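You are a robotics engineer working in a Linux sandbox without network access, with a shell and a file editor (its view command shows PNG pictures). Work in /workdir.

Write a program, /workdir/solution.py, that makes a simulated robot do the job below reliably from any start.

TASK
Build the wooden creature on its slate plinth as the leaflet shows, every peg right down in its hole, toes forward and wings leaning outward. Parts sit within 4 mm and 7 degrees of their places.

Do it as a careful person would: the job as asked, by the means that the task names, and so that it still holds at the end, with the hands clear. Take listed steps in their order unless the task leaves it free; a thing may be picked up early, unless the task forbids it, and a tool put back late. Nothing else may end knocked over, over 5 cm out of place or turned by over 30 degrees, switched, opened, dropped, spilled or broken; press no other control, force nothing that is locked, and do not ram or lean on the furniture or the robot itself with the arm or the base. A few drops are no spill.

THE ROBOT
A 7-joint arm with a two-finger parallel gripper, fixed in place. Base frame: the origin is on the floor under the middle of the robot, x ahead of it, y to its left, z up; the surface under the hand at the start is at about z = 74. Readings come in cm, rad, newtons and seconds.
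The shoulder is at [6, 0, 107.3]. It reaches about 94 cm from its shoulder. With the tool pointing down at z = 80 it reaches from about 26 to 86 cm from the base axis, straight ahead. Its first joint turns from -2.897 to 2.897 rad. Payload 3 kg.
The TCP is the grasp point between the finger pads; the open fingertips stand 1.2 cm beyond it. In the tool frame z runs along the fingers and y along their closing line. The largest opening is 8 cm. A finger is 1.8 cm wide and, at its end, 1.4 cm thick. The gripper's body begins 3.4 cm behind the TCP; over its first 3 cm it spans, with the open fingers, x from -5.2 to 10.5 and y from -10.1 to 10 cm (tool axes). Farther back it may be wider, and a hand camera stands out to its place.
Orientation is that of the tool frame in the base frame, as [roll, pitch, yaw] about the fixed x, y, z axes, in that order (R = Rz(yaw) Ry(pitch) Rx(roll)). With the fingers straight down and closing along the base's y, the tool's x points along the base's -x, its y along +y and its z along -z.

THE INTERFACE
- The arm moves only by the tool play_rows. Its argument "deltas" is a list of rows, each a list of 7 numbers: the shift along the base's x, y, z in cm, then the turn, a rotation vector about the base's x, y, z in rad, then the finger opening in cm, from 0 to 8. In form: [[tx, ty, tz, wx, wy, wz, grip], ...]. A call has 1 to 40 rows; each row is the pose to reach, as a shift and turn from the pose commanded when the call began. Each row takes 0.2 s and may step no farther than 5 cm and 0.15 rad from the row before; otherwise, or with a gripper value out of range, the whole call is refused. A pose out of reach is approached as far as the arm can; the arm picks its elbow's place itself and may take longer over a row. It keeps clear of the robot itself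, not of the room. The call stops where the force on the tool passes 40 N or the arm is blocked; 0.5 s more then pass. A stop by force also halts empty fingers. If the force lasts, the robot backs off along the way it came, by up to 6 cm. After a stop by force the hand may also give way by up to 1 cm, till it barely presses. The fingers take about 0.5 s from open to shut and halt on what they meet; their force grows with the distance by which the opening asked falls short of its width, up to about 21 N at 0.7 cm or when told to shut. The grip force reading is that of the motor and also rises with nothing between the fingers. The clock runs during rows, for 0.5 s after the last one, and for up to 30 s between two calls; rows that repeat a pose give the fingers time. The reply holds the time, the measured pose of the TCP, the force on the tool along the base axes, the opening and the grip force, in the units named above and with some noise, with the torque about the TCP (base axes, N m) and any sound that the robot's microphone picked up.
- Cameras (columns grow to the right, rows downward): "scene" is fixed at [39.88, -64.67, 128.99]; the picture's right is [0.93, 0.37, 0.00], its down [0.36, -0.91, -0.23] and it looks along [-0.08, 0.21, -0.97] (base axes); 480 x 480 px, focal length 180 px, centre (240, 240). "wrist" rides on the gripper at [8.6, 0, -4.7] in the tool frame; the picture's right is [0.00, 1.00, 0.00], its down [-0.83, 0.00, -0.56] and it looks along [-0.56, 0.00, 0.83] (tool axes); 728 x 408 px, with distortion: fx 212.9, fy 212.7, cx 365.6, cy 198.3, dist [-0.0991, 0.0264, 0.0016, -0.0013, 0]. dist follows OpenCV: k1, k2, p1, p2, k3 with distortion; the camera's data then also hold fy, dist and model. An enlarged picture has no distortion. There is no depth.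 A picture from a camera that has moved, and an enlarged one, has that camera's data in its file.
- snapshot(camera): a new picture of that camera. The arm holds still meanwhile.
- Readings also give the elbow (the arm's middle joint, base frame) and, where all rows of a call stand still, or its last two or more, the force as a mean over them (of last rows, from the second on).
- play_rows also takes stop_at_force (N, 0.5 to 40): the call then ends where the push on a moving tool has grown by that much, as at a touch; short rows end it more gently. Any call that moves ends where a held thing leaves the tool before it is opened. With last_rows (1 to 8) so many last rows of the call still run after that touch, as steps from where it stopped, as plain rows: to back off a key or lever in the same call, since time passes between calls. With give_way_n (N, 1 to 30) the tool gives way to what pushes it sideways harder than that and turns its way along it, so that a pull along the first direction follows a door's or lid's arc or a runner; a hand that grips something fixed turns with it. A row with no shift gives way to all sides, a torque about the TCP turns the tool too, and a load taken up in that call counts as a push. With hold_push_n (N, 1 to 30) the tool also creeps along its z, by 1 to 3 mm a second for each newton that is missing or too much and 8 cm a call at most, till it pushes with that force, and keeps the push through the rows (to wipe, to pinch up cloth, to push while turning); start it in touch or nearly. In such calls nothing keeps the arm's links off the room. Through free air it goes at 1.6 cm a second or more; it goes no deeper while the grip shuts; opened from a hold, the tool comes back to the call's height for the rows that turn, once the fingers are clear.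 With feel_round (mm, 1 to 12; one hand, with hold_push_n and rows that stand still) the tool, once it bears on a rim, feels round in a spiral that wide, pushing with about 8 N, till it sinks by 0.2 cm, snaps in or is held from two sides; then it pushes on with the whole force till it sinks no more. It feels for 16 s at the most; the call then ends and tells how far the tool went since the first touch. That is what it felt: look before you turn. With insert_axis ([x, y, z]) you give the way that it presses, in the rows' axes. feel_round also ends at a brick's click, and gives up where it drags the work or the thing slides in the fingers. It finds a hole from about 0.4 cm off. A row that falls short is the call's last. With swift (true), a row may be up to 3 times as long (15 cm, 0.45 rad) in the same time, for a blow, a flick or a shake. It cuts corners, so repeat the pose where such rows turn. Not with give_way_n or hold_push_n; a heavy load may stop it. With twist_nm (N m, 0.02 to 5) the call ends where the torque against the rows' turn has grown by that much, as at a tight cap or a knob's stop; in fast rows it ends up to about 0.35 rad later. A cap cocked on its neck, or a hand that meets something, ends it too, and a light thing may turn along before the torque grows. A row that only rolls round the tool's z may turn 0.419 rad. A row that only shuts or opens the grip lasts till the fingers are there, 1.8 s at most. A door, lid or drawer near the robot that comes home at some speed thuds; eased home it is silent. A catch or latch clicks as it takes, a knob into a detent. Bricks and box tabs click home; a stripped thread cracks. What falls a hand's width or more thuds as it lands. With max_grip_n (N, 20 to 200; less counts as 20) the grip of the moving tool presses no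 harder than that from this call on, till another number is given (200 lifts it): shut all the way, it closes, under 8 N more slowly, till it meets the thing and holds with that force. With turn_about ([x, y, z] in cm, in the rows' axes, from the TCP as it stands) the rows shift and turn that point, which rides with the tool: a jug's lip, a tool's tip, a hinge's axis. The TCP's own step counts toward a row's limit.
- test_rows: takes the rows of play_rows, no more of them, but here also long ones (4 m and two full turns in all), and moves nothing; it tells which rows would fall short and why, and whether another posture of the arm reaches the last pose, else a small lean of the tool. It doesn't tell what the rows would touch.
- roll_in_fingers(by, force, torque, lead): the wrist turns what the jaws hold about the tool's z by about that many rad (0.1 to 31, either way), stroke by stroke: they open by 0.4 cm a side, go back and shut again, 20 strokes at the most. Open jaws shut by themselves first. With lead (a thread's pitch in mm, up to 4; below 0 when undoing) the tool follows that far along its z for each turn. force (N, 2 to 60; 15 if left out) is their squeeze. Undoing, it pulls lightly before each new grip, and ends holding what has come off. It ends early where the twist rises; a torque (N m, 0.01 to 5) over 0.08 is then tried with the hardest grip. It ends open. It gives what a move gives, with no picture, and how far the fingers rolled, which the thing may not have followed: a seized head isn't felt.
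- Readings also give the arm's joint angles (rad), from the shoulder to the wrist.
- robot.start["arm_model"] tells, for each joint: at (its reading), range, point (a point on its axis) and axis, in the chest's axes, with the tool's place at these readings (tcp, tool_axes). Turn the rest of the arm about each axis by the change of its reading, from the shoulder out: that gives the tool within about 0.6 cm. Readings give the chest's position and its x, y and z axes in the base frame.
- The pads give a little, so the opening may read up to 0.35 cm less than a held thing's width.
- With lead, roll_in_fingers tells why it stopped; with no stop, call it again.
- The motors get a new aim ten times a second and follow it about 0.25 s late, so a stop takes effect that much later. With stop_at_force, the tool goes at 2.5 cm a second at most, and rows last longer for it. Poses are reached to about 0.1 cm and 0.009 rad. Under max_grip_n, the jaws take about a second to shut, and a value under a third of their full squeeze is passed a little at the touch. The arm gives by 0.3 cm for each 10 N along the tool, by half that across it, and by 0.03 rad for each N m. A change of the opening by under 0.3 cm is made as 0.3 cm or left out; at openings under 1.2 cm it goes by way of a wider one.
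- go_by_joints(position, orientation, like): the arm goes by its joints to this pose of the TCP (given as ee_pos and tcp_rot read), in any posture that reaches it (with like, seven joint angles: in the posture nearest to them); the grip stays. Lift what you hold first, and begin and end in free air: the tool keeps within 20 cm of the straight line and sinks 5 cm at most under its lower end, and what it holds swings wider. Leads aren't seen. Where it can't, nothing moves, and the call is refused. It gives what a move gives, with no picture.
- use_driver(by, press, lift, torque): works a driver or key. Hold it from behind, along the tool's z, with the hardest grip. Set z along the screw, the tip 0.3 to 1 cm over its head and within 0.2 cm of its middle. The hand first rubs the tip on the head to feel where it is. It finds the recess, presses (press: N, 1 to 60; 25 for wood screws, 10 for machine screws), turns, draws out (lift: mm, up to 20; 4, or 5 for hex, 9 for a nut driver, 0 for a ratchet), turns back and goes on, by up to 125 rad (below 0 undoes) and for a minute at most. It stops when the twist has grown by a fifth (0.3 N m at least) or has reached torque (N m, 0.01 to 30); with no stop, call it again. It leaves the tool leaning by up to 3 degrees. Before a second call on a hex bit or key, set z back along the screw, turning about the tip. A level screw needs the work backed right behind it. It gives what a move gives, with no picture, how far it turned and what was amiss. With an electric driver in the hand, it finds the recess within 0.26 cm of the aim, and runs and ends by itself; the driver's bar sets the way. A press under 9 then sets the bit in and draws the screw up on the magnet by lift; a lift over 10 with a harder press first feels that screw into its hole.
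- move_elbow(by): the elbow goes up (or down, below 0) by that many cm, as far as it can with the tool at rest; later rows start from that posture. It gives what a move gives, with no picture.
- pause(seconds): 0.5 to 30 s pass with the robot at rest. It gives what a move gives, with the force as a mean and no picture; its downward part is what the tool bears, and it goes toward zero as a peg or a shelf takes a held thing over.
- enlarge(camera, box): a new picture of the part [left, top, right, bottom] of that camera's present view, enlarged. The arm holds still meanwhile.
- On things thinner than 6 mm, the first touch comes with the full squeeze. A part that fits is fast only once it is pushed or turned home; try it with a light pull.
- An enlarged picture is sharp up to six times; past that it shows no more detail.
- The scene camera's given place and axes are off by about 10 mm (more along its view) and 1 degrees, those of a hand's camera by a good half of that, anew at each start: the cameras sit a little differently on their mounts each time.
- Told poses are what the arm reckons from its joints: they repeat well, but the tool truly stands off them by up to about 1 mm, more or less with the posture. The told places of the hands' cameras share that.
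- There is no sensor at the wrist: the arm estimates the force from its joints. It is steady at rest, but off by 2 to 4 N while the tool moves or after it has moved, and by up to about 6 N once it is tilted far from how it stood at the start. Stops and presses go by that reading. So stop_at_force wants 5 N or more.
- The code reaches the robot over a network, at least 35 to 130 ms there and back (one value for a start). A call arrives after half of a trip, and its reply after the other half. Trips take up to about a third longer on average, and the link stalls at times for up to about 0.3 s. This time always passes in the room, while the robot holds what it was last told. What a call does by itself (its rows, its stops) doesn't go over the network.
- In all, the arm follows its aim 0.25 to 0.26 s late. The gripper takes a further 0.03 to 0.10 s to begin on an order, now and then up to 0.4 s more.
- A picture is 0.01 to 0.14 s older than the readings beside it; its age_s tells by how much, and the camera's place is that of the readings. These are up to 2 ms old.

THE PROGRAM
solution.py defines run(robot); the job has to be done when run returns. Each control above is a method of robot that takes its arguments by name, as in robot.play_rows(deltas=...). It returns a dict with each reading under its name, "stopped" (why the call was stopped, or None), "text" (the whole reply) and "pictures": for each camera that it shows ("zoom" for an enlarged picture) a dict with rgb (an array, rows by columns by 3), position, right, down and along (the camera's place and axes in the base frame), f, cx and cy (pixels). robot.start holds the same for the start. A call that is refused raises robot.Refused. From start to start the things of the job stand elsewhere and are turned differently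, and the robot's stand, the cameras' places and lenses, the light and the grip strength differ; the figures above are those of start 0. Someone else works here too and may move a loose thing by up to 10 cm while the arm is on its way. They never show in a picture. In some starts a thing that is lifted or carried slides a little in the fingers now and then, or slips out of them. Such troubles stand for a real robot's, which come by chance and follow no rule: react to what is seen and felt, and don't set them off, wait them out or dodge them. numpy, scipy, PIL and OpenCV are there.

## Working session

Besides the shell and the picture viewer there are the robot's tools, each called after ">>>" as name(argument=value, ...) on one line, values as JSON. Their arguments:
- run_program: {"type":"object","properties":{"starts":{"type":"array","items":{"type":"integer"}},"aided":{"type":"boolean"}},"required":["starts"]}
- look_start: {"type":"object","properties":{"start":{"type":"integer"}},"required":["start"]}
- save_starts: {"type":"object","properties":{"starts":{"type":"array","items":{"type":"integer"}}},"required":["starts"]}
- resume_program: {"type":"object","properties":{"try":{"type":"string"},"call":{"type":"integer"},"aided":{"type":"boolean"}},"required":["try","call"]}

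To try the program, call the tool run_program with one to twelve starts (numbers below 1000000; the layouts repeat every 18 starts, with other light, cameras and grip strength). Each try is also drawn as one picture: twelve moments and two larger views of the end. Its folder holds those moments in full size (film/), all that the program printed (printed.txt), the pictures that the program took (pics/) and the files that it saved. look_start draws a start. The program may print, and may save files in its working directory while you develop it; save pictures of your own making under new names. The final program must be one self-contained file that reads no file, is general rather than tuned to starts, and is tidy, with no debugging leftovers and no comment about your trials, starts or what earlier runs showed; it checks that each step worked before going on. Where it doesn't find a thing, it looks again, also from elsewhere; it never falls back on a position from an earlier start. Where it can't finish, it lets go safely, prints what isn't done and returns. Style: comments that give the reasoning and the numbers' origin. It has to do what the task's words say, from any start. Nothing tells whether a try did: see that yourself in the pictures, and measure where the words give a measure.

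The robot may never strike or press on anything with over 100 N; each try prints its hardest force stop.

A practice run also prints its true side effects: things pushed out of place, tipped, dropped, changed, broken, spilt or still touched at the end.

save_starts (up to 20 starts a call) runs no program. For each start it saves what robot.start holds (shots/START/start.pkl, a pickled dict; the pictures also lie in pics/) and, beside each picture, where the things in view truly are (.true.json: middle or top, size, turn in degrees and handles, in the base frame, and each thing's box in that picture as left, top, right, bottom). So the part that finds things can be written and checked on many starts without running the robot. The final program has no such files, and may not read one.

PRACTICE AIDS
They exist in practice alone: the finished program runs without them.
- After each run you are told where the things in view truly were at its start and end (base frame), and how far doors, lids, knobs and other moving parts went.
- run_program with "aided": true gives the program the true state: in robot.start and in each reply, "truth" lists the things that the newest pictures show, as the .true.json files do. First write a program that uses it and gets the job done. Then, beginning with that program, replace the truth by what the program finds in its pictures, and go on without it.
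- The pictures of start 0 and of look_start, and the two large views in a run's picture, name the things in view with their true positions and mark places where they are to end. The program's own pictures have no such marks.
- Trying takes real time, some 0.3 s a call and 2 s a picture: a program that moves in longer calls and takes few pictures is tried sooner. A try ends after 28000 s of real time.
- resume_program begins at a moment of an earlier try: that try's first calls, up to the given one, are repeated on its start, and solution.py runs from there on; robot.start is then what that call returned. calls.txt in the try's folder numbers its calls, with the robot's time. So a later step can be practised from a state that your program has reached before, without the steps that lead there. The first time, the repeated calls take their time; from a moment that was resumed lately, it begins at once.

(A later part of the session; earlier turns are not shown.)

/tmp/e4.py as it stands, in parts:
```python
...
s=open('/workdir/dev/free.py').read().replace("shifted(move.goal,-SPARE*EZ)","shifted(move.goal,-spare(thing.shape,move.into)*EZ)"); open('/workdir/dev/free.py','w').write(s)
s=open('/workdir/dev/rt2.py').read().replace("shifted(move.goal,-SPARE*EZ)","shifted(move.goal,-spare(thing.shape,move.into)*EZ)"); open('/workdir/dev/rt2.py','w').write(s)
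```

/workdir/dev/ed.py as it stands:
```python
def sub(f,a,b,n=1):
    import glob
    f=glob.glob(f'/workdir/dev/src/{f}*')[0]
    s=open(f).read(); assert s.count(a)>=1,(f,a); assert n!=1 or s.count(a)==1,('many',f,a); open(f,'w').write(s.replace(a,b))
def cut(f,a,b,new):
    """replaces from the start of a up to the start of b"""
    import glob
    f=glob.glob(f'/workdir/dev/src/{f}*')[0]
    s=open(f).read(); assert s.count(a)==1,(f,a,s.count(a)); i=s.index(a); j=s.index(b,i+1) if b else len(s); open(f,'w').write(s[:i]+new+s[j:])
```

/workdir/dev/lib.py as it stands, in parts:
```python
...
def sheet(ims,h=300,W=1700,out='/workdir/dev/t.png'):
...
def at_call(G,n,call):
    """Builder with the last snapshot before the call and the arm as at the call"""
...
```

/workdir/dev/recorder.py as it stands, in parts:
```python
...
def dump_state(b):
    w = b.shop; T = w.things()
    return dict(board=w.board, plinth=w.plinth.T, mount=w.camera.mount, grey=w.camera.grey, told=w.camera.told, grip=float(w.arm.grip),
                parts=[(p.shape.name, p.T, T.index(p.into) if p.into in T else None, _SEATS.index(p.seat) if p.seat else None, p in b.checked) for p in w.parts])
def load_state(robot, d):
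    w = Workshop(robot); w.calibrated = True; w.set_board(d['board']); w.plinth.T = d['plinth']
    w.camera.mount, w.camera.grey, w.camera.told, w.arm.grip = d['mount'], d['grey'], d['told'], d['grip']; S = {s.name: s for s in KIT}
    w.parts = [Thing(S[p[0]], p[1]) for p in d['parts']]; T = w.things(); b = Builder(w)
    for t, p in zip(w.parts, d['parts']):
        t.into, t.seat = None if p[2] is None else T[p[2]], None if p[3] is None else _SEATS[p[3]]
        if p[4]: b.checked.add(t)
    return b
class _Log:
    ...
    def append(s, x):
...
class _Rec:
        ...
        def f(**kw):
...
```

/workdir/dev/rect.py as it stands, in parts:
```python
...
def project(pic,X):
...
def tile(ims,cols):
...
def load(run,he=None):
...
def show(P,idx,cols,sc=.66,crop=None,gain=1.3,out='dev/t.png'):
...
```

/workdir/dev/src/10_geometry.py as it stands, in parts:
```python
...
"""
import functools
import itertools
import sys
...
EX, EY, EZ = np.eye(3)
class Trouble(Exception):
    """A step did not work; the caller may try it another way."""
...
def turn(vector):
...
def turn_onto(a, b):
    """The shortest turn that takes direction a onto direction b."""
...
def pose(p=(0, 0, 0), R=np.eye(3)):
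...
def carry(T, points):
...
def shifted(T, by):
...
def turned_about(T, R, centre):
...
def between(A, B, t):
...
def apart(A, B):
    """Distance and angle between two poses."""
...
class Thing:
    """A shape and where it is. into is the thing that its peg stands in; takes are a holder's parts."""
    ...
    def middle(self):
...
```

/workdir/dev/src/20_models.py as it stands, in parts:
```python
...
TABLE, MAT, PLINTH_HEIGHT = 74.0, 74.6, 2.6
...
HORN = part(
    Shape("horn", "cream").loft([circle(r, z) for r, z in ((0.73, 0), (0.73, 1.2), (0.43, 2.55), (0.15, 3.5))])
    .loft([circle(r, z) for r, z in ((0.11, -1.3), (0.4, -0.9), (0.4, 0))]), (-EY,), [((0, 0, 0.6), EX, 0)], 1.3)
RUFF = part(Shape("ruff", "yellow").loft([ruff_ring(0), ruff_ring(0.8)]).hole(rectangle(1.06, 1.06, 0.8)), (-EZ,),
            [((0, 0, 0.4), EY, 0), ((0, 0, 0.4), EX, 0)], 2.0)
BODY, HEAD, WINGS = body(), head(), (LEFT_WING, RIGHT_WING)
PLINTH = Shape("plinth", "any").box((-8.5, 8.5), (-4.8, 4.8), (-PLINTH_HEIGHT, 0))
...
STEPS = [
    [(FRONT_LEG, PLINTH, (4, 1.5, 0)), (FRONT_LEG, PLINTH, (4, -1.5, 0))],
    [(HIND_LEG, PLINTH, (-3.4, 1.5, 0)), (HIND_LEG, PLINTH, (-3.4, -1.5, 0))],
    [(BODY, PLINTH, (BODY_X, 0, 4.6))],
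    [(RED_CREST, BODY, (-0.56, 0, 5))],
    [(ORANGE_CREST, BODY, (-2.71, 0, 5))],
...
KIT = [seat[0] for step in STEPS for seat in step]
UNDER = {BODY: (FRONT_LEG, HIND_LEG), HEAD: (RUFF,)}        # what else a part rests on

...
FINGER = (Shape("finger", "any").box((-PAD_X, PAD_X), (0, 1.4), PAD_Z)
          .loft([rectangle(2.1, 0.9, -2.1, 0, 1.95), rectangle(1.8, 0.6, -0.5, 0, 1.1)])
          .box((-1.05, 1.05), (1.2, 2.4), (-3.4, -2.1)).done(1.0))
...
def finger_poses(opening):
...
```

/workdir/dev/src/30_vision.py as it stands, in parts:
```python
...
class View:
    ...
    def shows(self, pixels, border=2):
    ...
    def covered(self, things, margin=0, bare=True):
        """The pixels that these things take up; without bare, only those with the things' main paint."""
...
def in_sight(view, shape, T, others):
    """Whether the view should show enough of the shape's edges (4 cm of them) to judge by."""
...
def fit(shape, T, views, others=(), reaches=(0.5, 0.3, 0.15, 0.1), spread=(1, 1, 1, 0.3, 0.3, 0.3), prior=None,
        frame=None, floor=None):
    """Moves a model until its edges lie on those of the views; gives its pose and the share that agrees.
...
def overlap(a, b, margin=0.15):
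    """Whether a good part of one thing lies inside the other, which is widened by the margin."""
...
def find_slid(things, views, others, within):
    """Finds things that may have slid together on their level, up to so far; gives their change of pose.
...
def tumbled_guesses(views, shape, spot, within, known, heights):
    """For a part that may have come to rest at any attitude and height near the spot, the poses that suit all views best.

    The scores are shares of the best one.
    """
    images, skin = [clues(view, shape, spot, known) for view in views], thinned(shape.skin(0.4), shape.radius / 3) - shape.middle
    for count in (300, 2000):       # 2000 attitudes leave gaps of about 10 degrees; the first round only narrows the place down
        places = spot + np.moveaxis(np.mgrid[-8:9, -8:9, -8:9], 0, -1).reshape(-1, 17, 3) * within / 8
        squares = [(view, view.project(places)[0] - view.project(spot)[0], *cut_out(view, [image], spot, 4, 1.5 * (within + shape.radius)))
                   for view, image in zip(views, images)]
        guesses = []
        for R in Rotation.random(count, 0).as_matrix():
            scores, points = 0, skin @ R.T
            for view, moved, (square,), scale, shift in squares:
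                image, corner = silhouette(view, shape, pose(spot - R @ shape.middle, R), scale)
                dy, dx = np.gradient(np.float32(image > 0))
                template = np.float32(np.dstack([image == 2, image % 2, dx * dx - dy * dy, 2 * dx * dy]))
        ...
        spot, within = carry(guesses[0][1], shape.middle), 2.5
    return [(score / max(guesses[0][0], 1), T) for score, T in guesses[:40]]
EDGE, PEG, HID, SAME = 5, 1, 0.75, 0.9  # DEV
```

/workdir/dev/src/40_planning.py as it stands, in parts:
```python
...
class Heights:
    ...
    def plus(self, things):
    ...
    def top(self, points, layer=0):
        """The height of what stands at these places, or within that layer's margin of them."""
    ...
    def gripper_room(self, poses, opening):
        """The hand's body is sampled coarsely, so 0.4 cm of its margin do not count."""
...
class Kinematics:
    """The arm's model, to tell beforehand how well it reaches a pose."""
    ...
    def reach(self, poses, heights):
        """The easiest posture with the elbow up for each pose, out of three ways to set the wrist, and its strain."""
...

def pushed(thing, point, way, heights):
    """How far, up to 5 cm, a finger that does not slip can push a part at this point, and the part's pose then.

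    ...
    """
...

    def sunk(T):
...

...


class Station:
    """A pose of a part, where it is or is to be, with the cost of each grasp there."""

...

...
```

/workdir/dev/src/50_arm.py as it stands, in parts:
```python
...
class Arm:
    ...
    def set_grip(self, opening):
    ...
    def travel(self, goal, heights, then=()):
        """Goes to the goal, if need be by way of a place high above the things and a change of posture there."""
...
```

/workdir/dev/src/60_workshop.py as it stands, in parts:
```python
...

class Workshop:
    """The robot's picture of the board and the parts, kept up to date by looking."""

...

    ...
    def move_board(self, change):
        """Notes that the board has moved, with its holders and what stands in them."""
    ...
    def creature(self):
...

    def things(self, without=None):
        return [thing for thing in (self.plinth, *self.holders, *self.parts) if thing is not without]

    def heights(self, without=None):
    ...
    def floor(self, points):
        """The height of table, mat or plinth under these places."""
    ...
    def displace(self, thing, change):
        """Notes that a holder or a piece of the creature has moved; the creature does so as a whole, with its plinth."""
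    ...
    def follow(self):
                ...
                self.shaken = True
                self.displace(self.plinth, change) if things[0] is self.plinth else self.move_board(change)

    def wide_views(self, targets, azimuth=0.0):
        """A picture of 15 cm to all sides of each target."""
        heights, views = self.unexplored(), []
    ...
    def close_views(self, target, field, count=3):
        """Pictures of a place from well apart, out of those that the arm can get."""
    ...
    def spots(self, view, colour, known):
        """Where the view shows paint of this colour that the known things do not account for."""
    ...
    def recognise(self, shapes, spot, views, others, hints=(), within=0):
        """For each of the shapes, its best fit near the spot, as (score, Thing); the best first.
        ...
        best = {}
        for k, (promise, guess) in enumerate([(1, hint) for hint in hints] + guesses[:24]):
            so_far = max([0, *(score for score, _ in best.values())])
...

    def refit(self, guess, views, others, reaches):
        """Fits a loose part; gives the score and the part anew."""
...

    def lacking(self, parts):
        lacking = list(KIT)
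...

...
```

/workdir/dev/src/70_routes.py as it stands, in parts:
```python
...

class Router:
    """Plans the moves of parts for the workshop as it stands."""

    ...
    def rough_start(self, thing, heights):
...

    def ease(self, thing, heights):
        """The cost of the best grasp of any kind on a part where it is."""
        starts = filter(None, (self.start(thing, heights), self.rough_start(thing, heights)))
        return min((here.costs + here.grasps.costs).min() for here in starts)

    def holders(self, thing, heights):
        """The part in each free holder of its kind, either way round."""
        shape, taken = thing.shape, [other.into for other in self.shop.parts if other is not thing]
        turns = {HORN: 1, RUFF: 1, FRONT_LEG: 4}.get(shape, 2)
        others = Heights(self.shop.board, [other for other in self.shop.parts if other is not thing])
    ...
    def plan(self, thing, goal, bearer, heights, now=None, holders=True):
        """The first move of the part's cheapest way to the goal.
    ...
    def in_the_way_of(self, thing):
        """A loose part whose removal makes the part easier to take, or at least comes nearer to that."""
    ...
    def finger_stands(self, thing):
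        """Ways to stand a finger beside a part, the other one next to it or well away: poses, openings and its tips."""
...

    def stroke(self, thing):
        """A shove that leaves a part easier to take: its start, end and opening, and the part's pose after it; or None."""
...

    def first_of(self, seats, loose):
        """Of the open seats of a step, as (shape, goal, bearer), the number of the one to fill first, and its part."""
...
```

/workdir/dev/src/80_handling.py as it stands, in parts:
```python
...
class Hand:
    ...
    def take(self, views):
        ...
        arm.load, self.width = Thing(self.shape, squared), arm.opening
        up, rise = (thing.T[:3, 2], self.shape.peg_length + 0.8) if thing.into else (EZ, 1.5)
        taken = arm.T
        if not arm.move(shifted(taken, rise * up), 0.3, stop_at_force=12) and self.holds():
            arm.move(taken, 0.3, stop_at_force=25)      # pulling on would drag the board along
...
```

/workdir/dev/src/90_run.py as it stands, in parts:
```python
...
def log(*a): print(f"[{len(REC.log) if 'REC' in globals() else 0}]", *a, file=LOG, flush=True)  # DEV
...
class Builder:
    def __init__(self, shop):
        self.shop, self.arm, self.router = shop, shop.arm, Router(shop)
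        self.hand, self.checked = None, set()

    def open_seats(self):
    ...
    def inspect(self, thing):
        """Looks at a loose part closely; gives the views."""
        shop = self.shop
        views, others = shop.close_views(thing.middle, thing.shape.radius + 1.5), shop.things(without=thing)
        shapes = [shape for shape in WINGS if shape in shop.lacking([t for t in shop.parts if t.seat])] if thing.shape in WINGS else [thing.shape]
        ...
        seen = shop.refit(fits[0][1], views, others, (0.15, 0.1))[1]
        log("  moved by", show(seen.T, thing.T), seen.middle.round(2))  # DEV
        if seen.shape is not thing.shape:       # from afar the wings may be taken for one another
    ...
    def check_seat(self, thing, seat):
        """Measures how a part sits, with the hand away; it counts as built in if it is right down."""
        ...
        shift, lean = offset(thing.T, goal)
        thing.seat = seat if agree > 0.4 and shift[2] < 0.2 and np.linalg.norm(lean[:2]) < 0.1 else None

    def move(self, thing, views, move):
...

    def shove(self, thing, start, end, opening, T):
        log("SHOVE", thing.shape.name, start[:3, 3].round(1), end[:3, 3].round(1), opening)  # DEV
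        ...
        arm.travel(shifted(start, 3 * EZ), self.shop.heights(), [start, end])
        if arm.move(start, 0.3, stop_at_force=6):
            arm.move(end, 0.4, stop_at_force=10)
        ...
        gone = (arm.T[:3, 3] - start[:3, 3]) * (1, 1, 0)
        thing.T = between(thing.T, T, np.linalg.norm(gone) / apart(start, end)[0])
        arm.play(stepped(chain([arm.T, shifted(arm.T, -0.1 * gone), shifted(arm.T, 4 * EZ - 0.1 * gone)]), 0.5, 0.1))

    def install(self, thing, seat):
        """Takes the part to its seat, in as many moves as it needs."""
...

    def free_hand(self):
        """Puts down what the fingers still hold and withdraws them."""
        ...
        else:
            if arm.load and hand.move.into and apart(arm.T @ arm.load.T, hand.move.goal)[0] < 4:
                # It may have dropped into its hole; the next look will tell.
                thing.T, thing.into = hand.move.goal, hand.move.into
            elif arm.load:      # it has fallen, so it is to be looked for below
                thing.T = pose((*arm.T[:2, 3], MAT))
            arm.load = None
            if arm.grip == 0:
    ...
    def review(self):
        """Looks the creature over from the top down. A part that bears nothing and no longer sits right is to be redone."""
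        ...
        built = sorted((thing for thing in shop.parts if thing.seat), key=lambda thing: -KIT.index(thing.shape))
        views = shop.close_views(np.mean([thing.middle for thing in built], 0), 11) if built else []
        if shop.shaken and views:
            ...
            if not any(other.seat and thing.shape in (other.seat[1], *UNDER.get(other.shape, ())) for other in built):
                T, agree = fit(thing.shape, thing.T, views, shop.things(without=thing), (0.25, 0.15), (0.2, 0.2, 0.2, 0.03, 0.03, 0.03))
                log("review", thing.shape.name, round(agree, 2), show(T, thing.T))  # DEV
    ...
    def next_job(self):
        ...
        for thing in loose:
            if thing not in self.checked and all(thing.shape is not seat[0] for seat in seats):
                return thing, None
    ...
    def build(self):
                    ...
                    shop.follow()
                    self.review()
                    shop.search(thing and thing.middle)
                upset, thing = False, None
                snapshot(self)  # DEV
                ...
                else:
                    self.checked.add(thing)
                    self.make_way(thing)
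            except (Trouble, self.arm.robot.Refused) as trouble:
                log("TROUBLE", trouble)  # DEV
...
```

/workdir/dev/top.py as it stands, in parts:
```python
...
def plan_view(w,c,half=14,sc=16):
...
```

```bash
cd /workdir/dev; PYTHONPATH=. python - <<'E'
from ed import *
sub('30',"EDGE, PEG, HID, SAME = 5, 1, 0.75, 0.9  # DEV","EDGE, PEG, HID, SAME = 6, 1, 0.75, 0.9  # DEV")
sub('30',"for score, T in guesses[:40]]","for score, T in guesses[:32]]")
sub('60',"+ guesses[:24]):","+ guesses[:32]):")
sub('60','''class Workshop:
''','''def plainest(shape, T):
    """Of the poses in which a horn or the ruff is just the same, the one nearest to the way its model lies."""
    down = -T[2, :3]
    if shape is HORN:
        return T @ pose(R=turn((np.arctan2(*down[1::-1]) - np.arctan2(*shape.rests[0][1::-1])) * EZ))
    return T @ pose(2 * shape.middle, turn(np.pi * EX)) if shape is RUFF and down[2] > 0 else T


class Workshop:
''')
sub('60','''                self.displace(self.plinth, change) if things[0] is self.plinth else self.move_board(change)
''','''                self.displace(self.plinth, change) if things[0] is self.plinth else self.move_board(change)
        if self.shaken:
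            self.displace(self.plinth, find_slid(self.creature(), self.close_views(self.creature_middle(), 11), [], 0.6))
''')
sub('60','''    def things(self, without=None):
''','''    def creature_middle(self):
        corners = np.vstack([carry(thing.T, thing.shape.corners) for thing in self.creature()])
        return (corners.min(0) + corners.max(0)) / 2

    def things(self, without=None):
''')
cut('60','    def lacking(self, parts):',None,'''    def examine(self, shapes, spot, field, others, hints=()):
        """Looks closely for one of the shapes within field cm of a spot; gives the part, or None, and the views."""
        views = self.close_views(spot, field)
        fits = self.recognise(shapes, spot, views, others, hints)
        if not fits or fits[0][0] < 0.65:
            fits += self.recognise(shapes, spot, views, others, within=max(field - 2, 3))
        log("inspect", spot.round(1), len(views), [(t.shape.name, round(float(s), 2)) for s, t in fits])  # DEV
        score, thing = max(fits, key=lambda f: f[0], default=(0, None))
        if score < 0.5:
            return None, views
        thing.T = plainest(thing.shape, thing.T)
        return self.refit(thing, views, others, (0.15, 0.1))[1], views

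    def lacking(self, parts):
        lacking = list(KIT)
        for thing in parts:
            lacking.remove(thing.shape)
        return lacking

    def wanted(self, colours):
        return [shape for shape in dict.fromkeys(self.lacking(self.parts)) if shape.colour in colours]

    def take_stock(self, views, colour):
        """Adds the lacking parts of a colour that the views show clearly; gives the two likeliest of the other spots."""
        shapes, found, sure, tried = self.wanted([colour]), [], [], []
        for view in views if shapes else ():
            for spot in self.spots(view, colour, self.parts):
                pixel = np.round(view.project(spot)[0]).astype(int)
                if view.covered(sure, 3)[pixel[1], pixel[0]] or any(np.linalg.norm(spot - t) < 1.5 for _, t in tried):
                    continue
                fits = self.recognise(shapes, spot, views, self.things() + sure)
                tried.append((fits[0][0] if fits else 0, spot))
                found += fits
                sure += [thing for score, thing in fits[:1] if score > 0.65]
        for score, thing in sorted(found, key=lambda f: -f[0]):
            if score > 0.5 and thing.shape in self.lacking(self.parts) and not any(overlap(thing, other) for other in self.parts):
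                thing.score = score  # DEV
                log("  finds", thing.shape.name, thing.middle.round(1), round(score, 2)) if score < 0.65 else None  # DEV
                self.parts.append(thing)
        doubtful = []
        for _, spot in sorted(tried, key=lambda t: -t[0]):
            known = [(part.middle, part.shape.radius) for part in self.parts if part.shape.colour == colour]
            if all(np.linalg.norm((spot - place)[:2]) > radius for place, radius in known + [(other, 5) for other in doubtful]):
                doubtful.append(spot)
        return doubtful[:2]

    def update(self, views):
        """Forgets the loose parts that the views don't find in their places, and adds those that they do show.

        Gives the spots that are worth a closer look, with their colours.
        """
        for thing in [thing for thing in self.parts if not thing.seat]:
            others = self.things(without=thing)
            showing = [view for view in views if view.shows(view.project(carry(thing.T, thing.shape.corners))[0]).all()
                       and in_sight(view, thing.shape, thing.T, others)]
            if showing and self.refit(thing, showing, others, (0.2, 0.15))[0] < 0.45:
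                log("  forgets", thing.shape.name, thing.middle.round(1))  # DEV
                self.parts.remove(thing)
        return [(spot, [colour]) for colour in PAINTS for spot in self.take_stock(views, colour)]

    def search_views(self, lost):
        """Sets of pictures: around where a part was lost, then all over, then all over from the sides."""
        if lost and not self.shaken:
            yield [view for azimuth in (1.4, -1.4) for view in self.wide_views([np.r_[lost.middle[:2], MAT]], azimuth)]
        self.shaken = False
        yield from map(self.survey_views, (0, 1.3, -1.3))

    def search(self, lost=None):
        """Looks around until no part is lacking. A part that has fallen may also be caught on the creature."""
        doubts, examined = [(self.creature_middle(), PAINTS)] * bool(self.parts), []
        for views in self.search_views(lost):
            for spot, colours in doubts + self.update(views):
                shapes = self.wanted(colours)
                if shapes and all(np.linalg.norm(spot - other) > 2 for other in examined):
                    examined.append(spot)
                    field = 11 if colours is PAINTS else max(shape.radius for shape in shapes) + 3
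                    with contextlib.suppress(Trouble):      # a spot may be out of the camera's reach
                        hints = [lost] if lost and lost.shape in shapes else []
                        self.parts += filter(None, self.examine(shapes, spot, field, self.things(), hints)[:1])
            if not self.lacking(self.parts):
                break
        log("searched, lacking", [s.name for s in self.lacking(self.parts)])  # DEV
''')
sub('20','''UNDER = {''','''PAINTS = ("teal", "purple", "red", "orange", "yellow", "cream")
UNDER = {''')
sub('10','import functools\n','import collections\nimport contextlib\nimport functools\n')
sub('80','''        up, rise = (thing.T[:3, 2], self.shape.peg_length + 0.8) if thing.into else (EZ, 1.5)
        taken = arm.T
        if not arm.move(shifted(taken, rise * up), 0.3''','''        up, taken = thing.T[:3, 2] if thing.into else EZ, arm.T
        if not arm.move(shifted(taken, (self.shape.peg_length + 0.8) * up), 0.3''')
cut('90','        views, others = shop.close_views(thing.middle, thing.shape.radius + 1.5)','        log("  moved by"','''        shapes = [shape for shape in WINGS if shape in shop.lacking(shop.creature()[1:])] if thing.shape in WINGS else [thing.shape]
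        # The ruff's outline repeats every 30 degrees, but its square hole does not.
        spins = (0, -1, 1) if thing.shape is RUFF and not thing.into else (0,)
        seen, views = shop.examine(shapes, thing.middle, thing.shape.radius + 1.5, shop.things(without=thing),
                                   [Thing(thing.shape, thing.T @ pose(R=turn(k * np.pi / 6 * EZ)), thing.into) for k in spins])
        if not seen:
            shop.parts.remove(thing)
            raise Trouble(f"the {thing.shape.name} is not where it was")
''')
sub('90','''        thing.seat = seat if agree > 0.4 and shift[2] < 0.2 and np.linalg.norm(lean[:2]) < 0.1 else None
''','''        straight = np.linalg.norm(lean[:2]) < 0.1 and (abs(lean[2]) < 0.2 or thing.shape in (HORN, RUFF))
        thing.seat = seat if agree > 0.4 and shift[2] < 0.2 and straight else None
''')
sub('90','        self.hand, self.checked = None, set()\n','        self.hand, self.checked, self.shoves = None, collections.Counter(), collections.Counter()\n')
cut('90','    def install(self','    def free_hand','''    def uncover(self, thing, move, neighbours=True):
        """Where even the best grasp is risky, sets a neighbour aside or shoves the part; tells whether it did."""
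        other = self.router.in_the_way_of(thing) if neighbours and move.risk > 4 else None
        if other:
            log("in the way of", thing.shape.name, move.dev, "is", other.shape.name)  # DEV
            self.set_aside(other, for_another=True)
            return True
        # A shove takes the place of a very poor grasp, but one that doesn't help is not repeated for ever.
        stroke = self.router.stroke(thing) if move.risk > 5 + self.shoves[thing] and not thing.into else None
        if stroke and stroke.ease < move.risk:
            self.shoves[thing] += 1
            self.shove(thing, stroke)
            return True
        return False

    def install(self, thing, seat):
        """Takes the part to its seat, in as many moves as it needs."""
        for _ in range(10):
            views = self.inspect(thing)
            shape, goal, bearer = self.goal(seat)
            if thing.shape is not shape:
                return
            if apart(thing.T, goal)[0] < 0.25:
                self.check_seat(thing, seat)
                if thing.seat:
                    return
            move = self.router.plan(thing, goal, bearer, self.shop.heights(without=thing))
            if not self.uncover(thing, move):
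                self.move(thing, views, move)
                if thing.into is bearer:
                    return self.check_seat(thing, seat)

    def foresee(self, thing):
        """A loose part's goal, what is to bear it, and the creature as it will stand by its turn."""
        bearers, standing = {PLINTH: self.shop.plinth}, [self.shop.plinth]
        for step in STEPS:
            placed = [Thing(shape, bearers[bearer].T @ pose(place), bearers[bearer]) for shape, bearer, place in step]
            for part in placed:
                if part.shape is thing.shape:
                    return part.T, part.into, standing
                bearers[part.shape] = part
            standing += placed

    def set_aside(self, thing, for_another=False):
        """Moves a part to where it can be taken when its turn comes. If it only makes room for another, it leaves the holders free."""
        for _ in range(6):
            views = self.inspect(thing)
            (goal, bearer, standing), now = self.foresee(thing), self.shop.heights(without=thing)
            move = self.router.plan(thing, goal, bearer, now.plus(standing), now, not for_another)
            if not self.uncover(thing, move, not for_another):
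                return self.move(thing, views, move)

    def make_way(self, thing):
        """Sets a part aside now if it would be much harder, or hardly possible, to take it past the creature."""
        now, later = (self.shop.furniture.plus(built) for built in (self.shop.creature(), self.foresee(thing)[2]))
        if self.router.ease(thing, later) > 3.5:
            self.inspect(thing)
            log("make way?", thing.shape.name, [round(self.router.ease(thing, h), 1) for h in (now, later)])  # DEV
            if self.router.ease(thing, later) > np.clip(self.router.ease(thing, now) + 0.7, 3.5, 5):
                self.set_aside(thing)

''')
sub('90','''            if arm.load and hand.move.into and apart(arm.T @ arm.load.T, hand.move.goal)[0] < 4:
                # It may have dropped into its hole; the next look will tell.
                thing.T, thing.into = hand.move.goal, hand.move.into
            elif arm.load:      # it has fallen, so it is to be looked for below
                thing.T = pose((*arm.T[:2, 3], MAT))
''','''            if arm.load:        # it has fallen, so it is to be looked for below, or in its hole if that was near
                self.shop.parts.remove(thing)
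                thing.T = arm.T @ arm.load.T
                if hand.move.into and apart(thing.T, hand.move.goal)[0] < 4:
                    thing.T, thing.into = hand.move.goal, hand.move.into
''')
cut('90','        views = shop.close_views(np.mean([thing.middle','                T, agree = fit(thing.shape, thing.T, views','''        views = shop.close_views(shop.creature_middle(), 11) if built else []
        for thing in built:
            bears = any(other.seat and thing.shape in (other.seat[1], *UNDER.get(other.shape, ())) for other in built)
            if not bears and any(in_sight(view, thing.shape, thing.T, shop.things(without=thing)) for view in views):
''')
sub('90',"if thing not in self.checked and all(","if self.checked[thing] < 3 and all(")
sub('90','''                    self.review()
                    shop.search(thing and thing.middle)
''','''                    shop.search(thing)
                    if not thing or thing.shape not in shop.lacking(shop.parts):       # unfound, it might hide a built part
                        self.review()
''')
sub('90','''                    self.checked.add(thing)
                    self.make_way(thing)
''','''                    self.checked[thing] += 1
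                    self.make_way(thing)
                    self.checked[thing] = 3
''')
cut('90','    def shove(self','        if arm.move(start, 0.3','''    def shove(self, thing, stroke):
        arm, start, end = self.arm, stroke.start, stroke.end
        log("SHOVE", thing.shape.name, start[:3, 3].round(1), end[:3, 3].round(1), stroke.opening, round(stroke.ease, 1), thing.T[:3].round(3).tolist())  # DEV
        arm.set_grip(stroke.opening)
        arm.travel(shifted(start, 3 * EZ), self.shop.heights(), [start, end])
''')
sub('90',"between(thing.T, T, np.linalg","between(thing.T, stroke.T, np.linalg")
cut('70','    def ease(self','    def holders','''    def ease(self, thing, heights):
        """The cost of the best grasp of any kind on a part where it is."""
        def least(here):
            return (here.costs + here.grasps.costs).min() if here else np.inf

        firm = least(self.start(thing, heights))
        return firm if firm < 2 else min(firm, least(self.rough_start(thing, heights)))

''')
cut('70','    def stroke(self','    def first_of','''    def strokes(self, thing, around):
        """All the shoves of 1.5, 3 or 5 cm that a finger can give a part, with a first guess at their costs."""
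        stands, skin = self.finger_stands(thing), carry(thing.T, thing.shape.skin(0.4))
        if not stands:
            return
        tools, openings, tips = map(np.array, zip(*stands))
        places, place = np.unique(tips, axis=0, return_inverse=True)
        for way in map(level, np.arange(12) * np.pi / 6):
            ahead, aside, above = np.moveaxis((skin - places[:, None]) @ np.c_[way, np.cross(EZ, way), EZ], -1, 0)
            # The finger has to meet the part soon, with its middle, and well below the part's top.
            ahead[(ahead < 0) | (np.abs(aside) > 0.6) | (above < 0.25) | (above > 2)] = np.inf
            gaps, points = (ahead.min(1) - 0.8)[place.ravel()], skin[ahead.argmin(1)][place.ravel()]
            cells = np.floor(points[:, :2] / 2)
            for cell in np.unique(cells[gaps < 1.5], axis=0):
                some = np.flatnonzero((cells == cell).all(1) & (gaps < 1.5))
                some = some[np.argsort(gaps[some])]
                for far, T in pushed(thing, points[some].mean(0), way, around):
                    ends = tools[some].copy()
                    ends[:, :3, 3] += np.outer(far + gaps[some], way)
                    free = around.gripper_room(ends, openings[some]) > 0
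                    some, ends = some[free], ends[free]
                    if not len(some):
                        break
                    if far in (1.5, 3, 5):
                        few = np.unique(ends[:, :3, 0].round(2), axis=0, return_index=True)[1]      # one of each attitude
                        costs = np.maximum(*(self.kinematics.reach(poses, around)[1] for poses in (tools[some[few]], ends[few]))) / 2
                        k, moved = few[costs.argmin()], carry(T, thing.shape.skin(0.4))
                        crowded = np.mean(around.top(moved, -1) > moved[:, 2].min() + 0.3)
                        # From about 80 cm on, the finger no longer gets behind the part to fetch it back.
                        away = np.linalg.norm(moved.mean(0)[:2] - Kinematics.SHOULDER[:2])
                        yield Stroke(costs.min() + 3 * crowded + 0.1 * max(away - 70, 0) + 0.4 * max(away - 80, 0),
                                     tools[some[k]], ends[k], openings[some[k]], T, np.inf)

    def stroke(self, thing):
        """The shove that leaves a part easiest to take, or None."""
        around = self.shop.heights(without=thing)
        strokes = sorted((stroke for stroke in self.strokes(thing, around) if np.isfinite(stroke.cost)), key=lambda s: s.cost)
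        strokes = [stroke._replace(ease=min(self.ease(Thing(thing.shape, stroke.T), around), 10)) for stroke in strokes[:40]]
        self.dev_options = strokes  # DEV
        return min(strokes, key=lambda stroke: stroke.cost + stroke.ease, default=None)

''')
sub('70','''class Router:
''','''# A shove with one finger: the tool's start, end and opening, then the part's pose and the cost of taking it there.
Stroke = collections.namedtuple("Stroke", "cost start end opening T ease")


class Router:
''')
cut('40','def pushed(','class Station','''def settled(shape, T, heights):
    """The pose of a part once it has dropped flat, if nothing props it up."""
    under = heights.top(carry(T, shape.skin(0.4)))
    if np.mean(under > under.min() + 0.1) > 0.02:
        return T
    down = T[:3, :3] @ min(shape.rests, key=lambda down: T[2, :3] @ down)
    T = turned_about(T, turn_onto(down, -EZ), carry(T, shape.centre_of_mass))
    return shifted(T, (under.min() - carry(T, shape.corners)[:, 2].min()) * EZ)


def pushed(thing, point, way, heights):
    """A finger that does not slip pushes a part at this point; gives the way gone and the pose, every 0.5 cm for up to 5 cm.

    By the usual model of slow pushing, it turns the more, the farther the push passes its centre.
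    """
    shape, T, skin = thing.shape, thing.T, thing.shape.skin(0.4)
    spread = np.mean(np.sum(((skin - shape.centre_of_mass) @ T[:2, :3].T) ** 2, 1))

    def sunk(T):
        points = carry(T, skin)
        return np.sum(heights.top(points) > points[:, 2] + 0.3)

    for gone in np.arange(1, 11) / 2:
        lever = (point - carry(T, shape.centre_of_mass)) * (1, 1, 0)
        spin = 0.5 * np.cross(lever, way) / (spread + lever @ lever)
        steps = (shifted(turned_about(T, turn(share * spin), point), 0.5 * way) for share in (1, 0.5, 0))
        T, point = next((step for step in steps if sunk(step) <= sunk(thing.T)), None), point + 0.5 * way   # held back, it turns less
        if T is None:
            return
        yield gone, settled(shape, T, heights)


''')
E
sed -i 's/p in b.checked)/b.checked[p])/; s/if p\[4\]: b.checked.add(t)/b.checked[t] = 3 if p[4] is True else int(p[4])/' recorder.py lib.py
cat > v2.py <<'E'
from top import *
import time
n,c=sys.argv[1].rsplit(':',1)
b=at_call(G,n,int(c)+1); w=b.shop; R=b.router
t=[t for t in w.parts if t.shape.name==sys.argv[2]][0]
if len(sys.argv)>4: t.T=np.vstack([eval(sys.argv[4]),(0,0,0,1)])
ims=[]; T=t.T
H=w.heights(without=t); print(t.middle,R.ease(t,H)); t0=time.time(); best=R.stroke(t); print('time',time.time()-t0,len(R.dev_options)); c=t.middle
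for o in sorted(R.dev_options,key=lambda o:o.cost+o.ease)[:14]:
    t.T=o.T; im,px=plan_view(w,c,10,12); t.T=T
    for X in t.shape.pieces: cv2.polylines(im,[cv2.convexHull(px(carry(T,X[0])))],True,(255,255,255))
    for P,col in ((o[1],(0,255,0)),(o[2],(0,0,255))):
        for F in finger_poses(o[3]): cv2.polylines(im,[cv2.convexHull(px(carry(P@F,FINGER.pieces[0][0])))],True,col)
    cv2.putText(im,'%.1f e%.1f'%(o.cost,o.ease),(5,20),0,.55,(0,0,0),2); ims.append(im)
sheet(ims,h=238,out=sys.argv[3])
E
export OMP_NUM_THREADS=1; python v2.py 33:37:682 "right wing" t1.png > /tmp/a & python v2.py 32:19:1127 "right wing" t2.png; wait; cat /tmp/a; python -c "
import cv2,numpy as np
from rect import tile
cv2.imwrite('t.png',tile([cv2.imread('t1.png'),cv2.imread('t2.png')],1))"
```

```text
[71.687 51.004 74.98 ] inf
time 20.36887001991272 20
[71.748 50.96  75.057] 5.734672629428866
time 21.44982409477234 21
```

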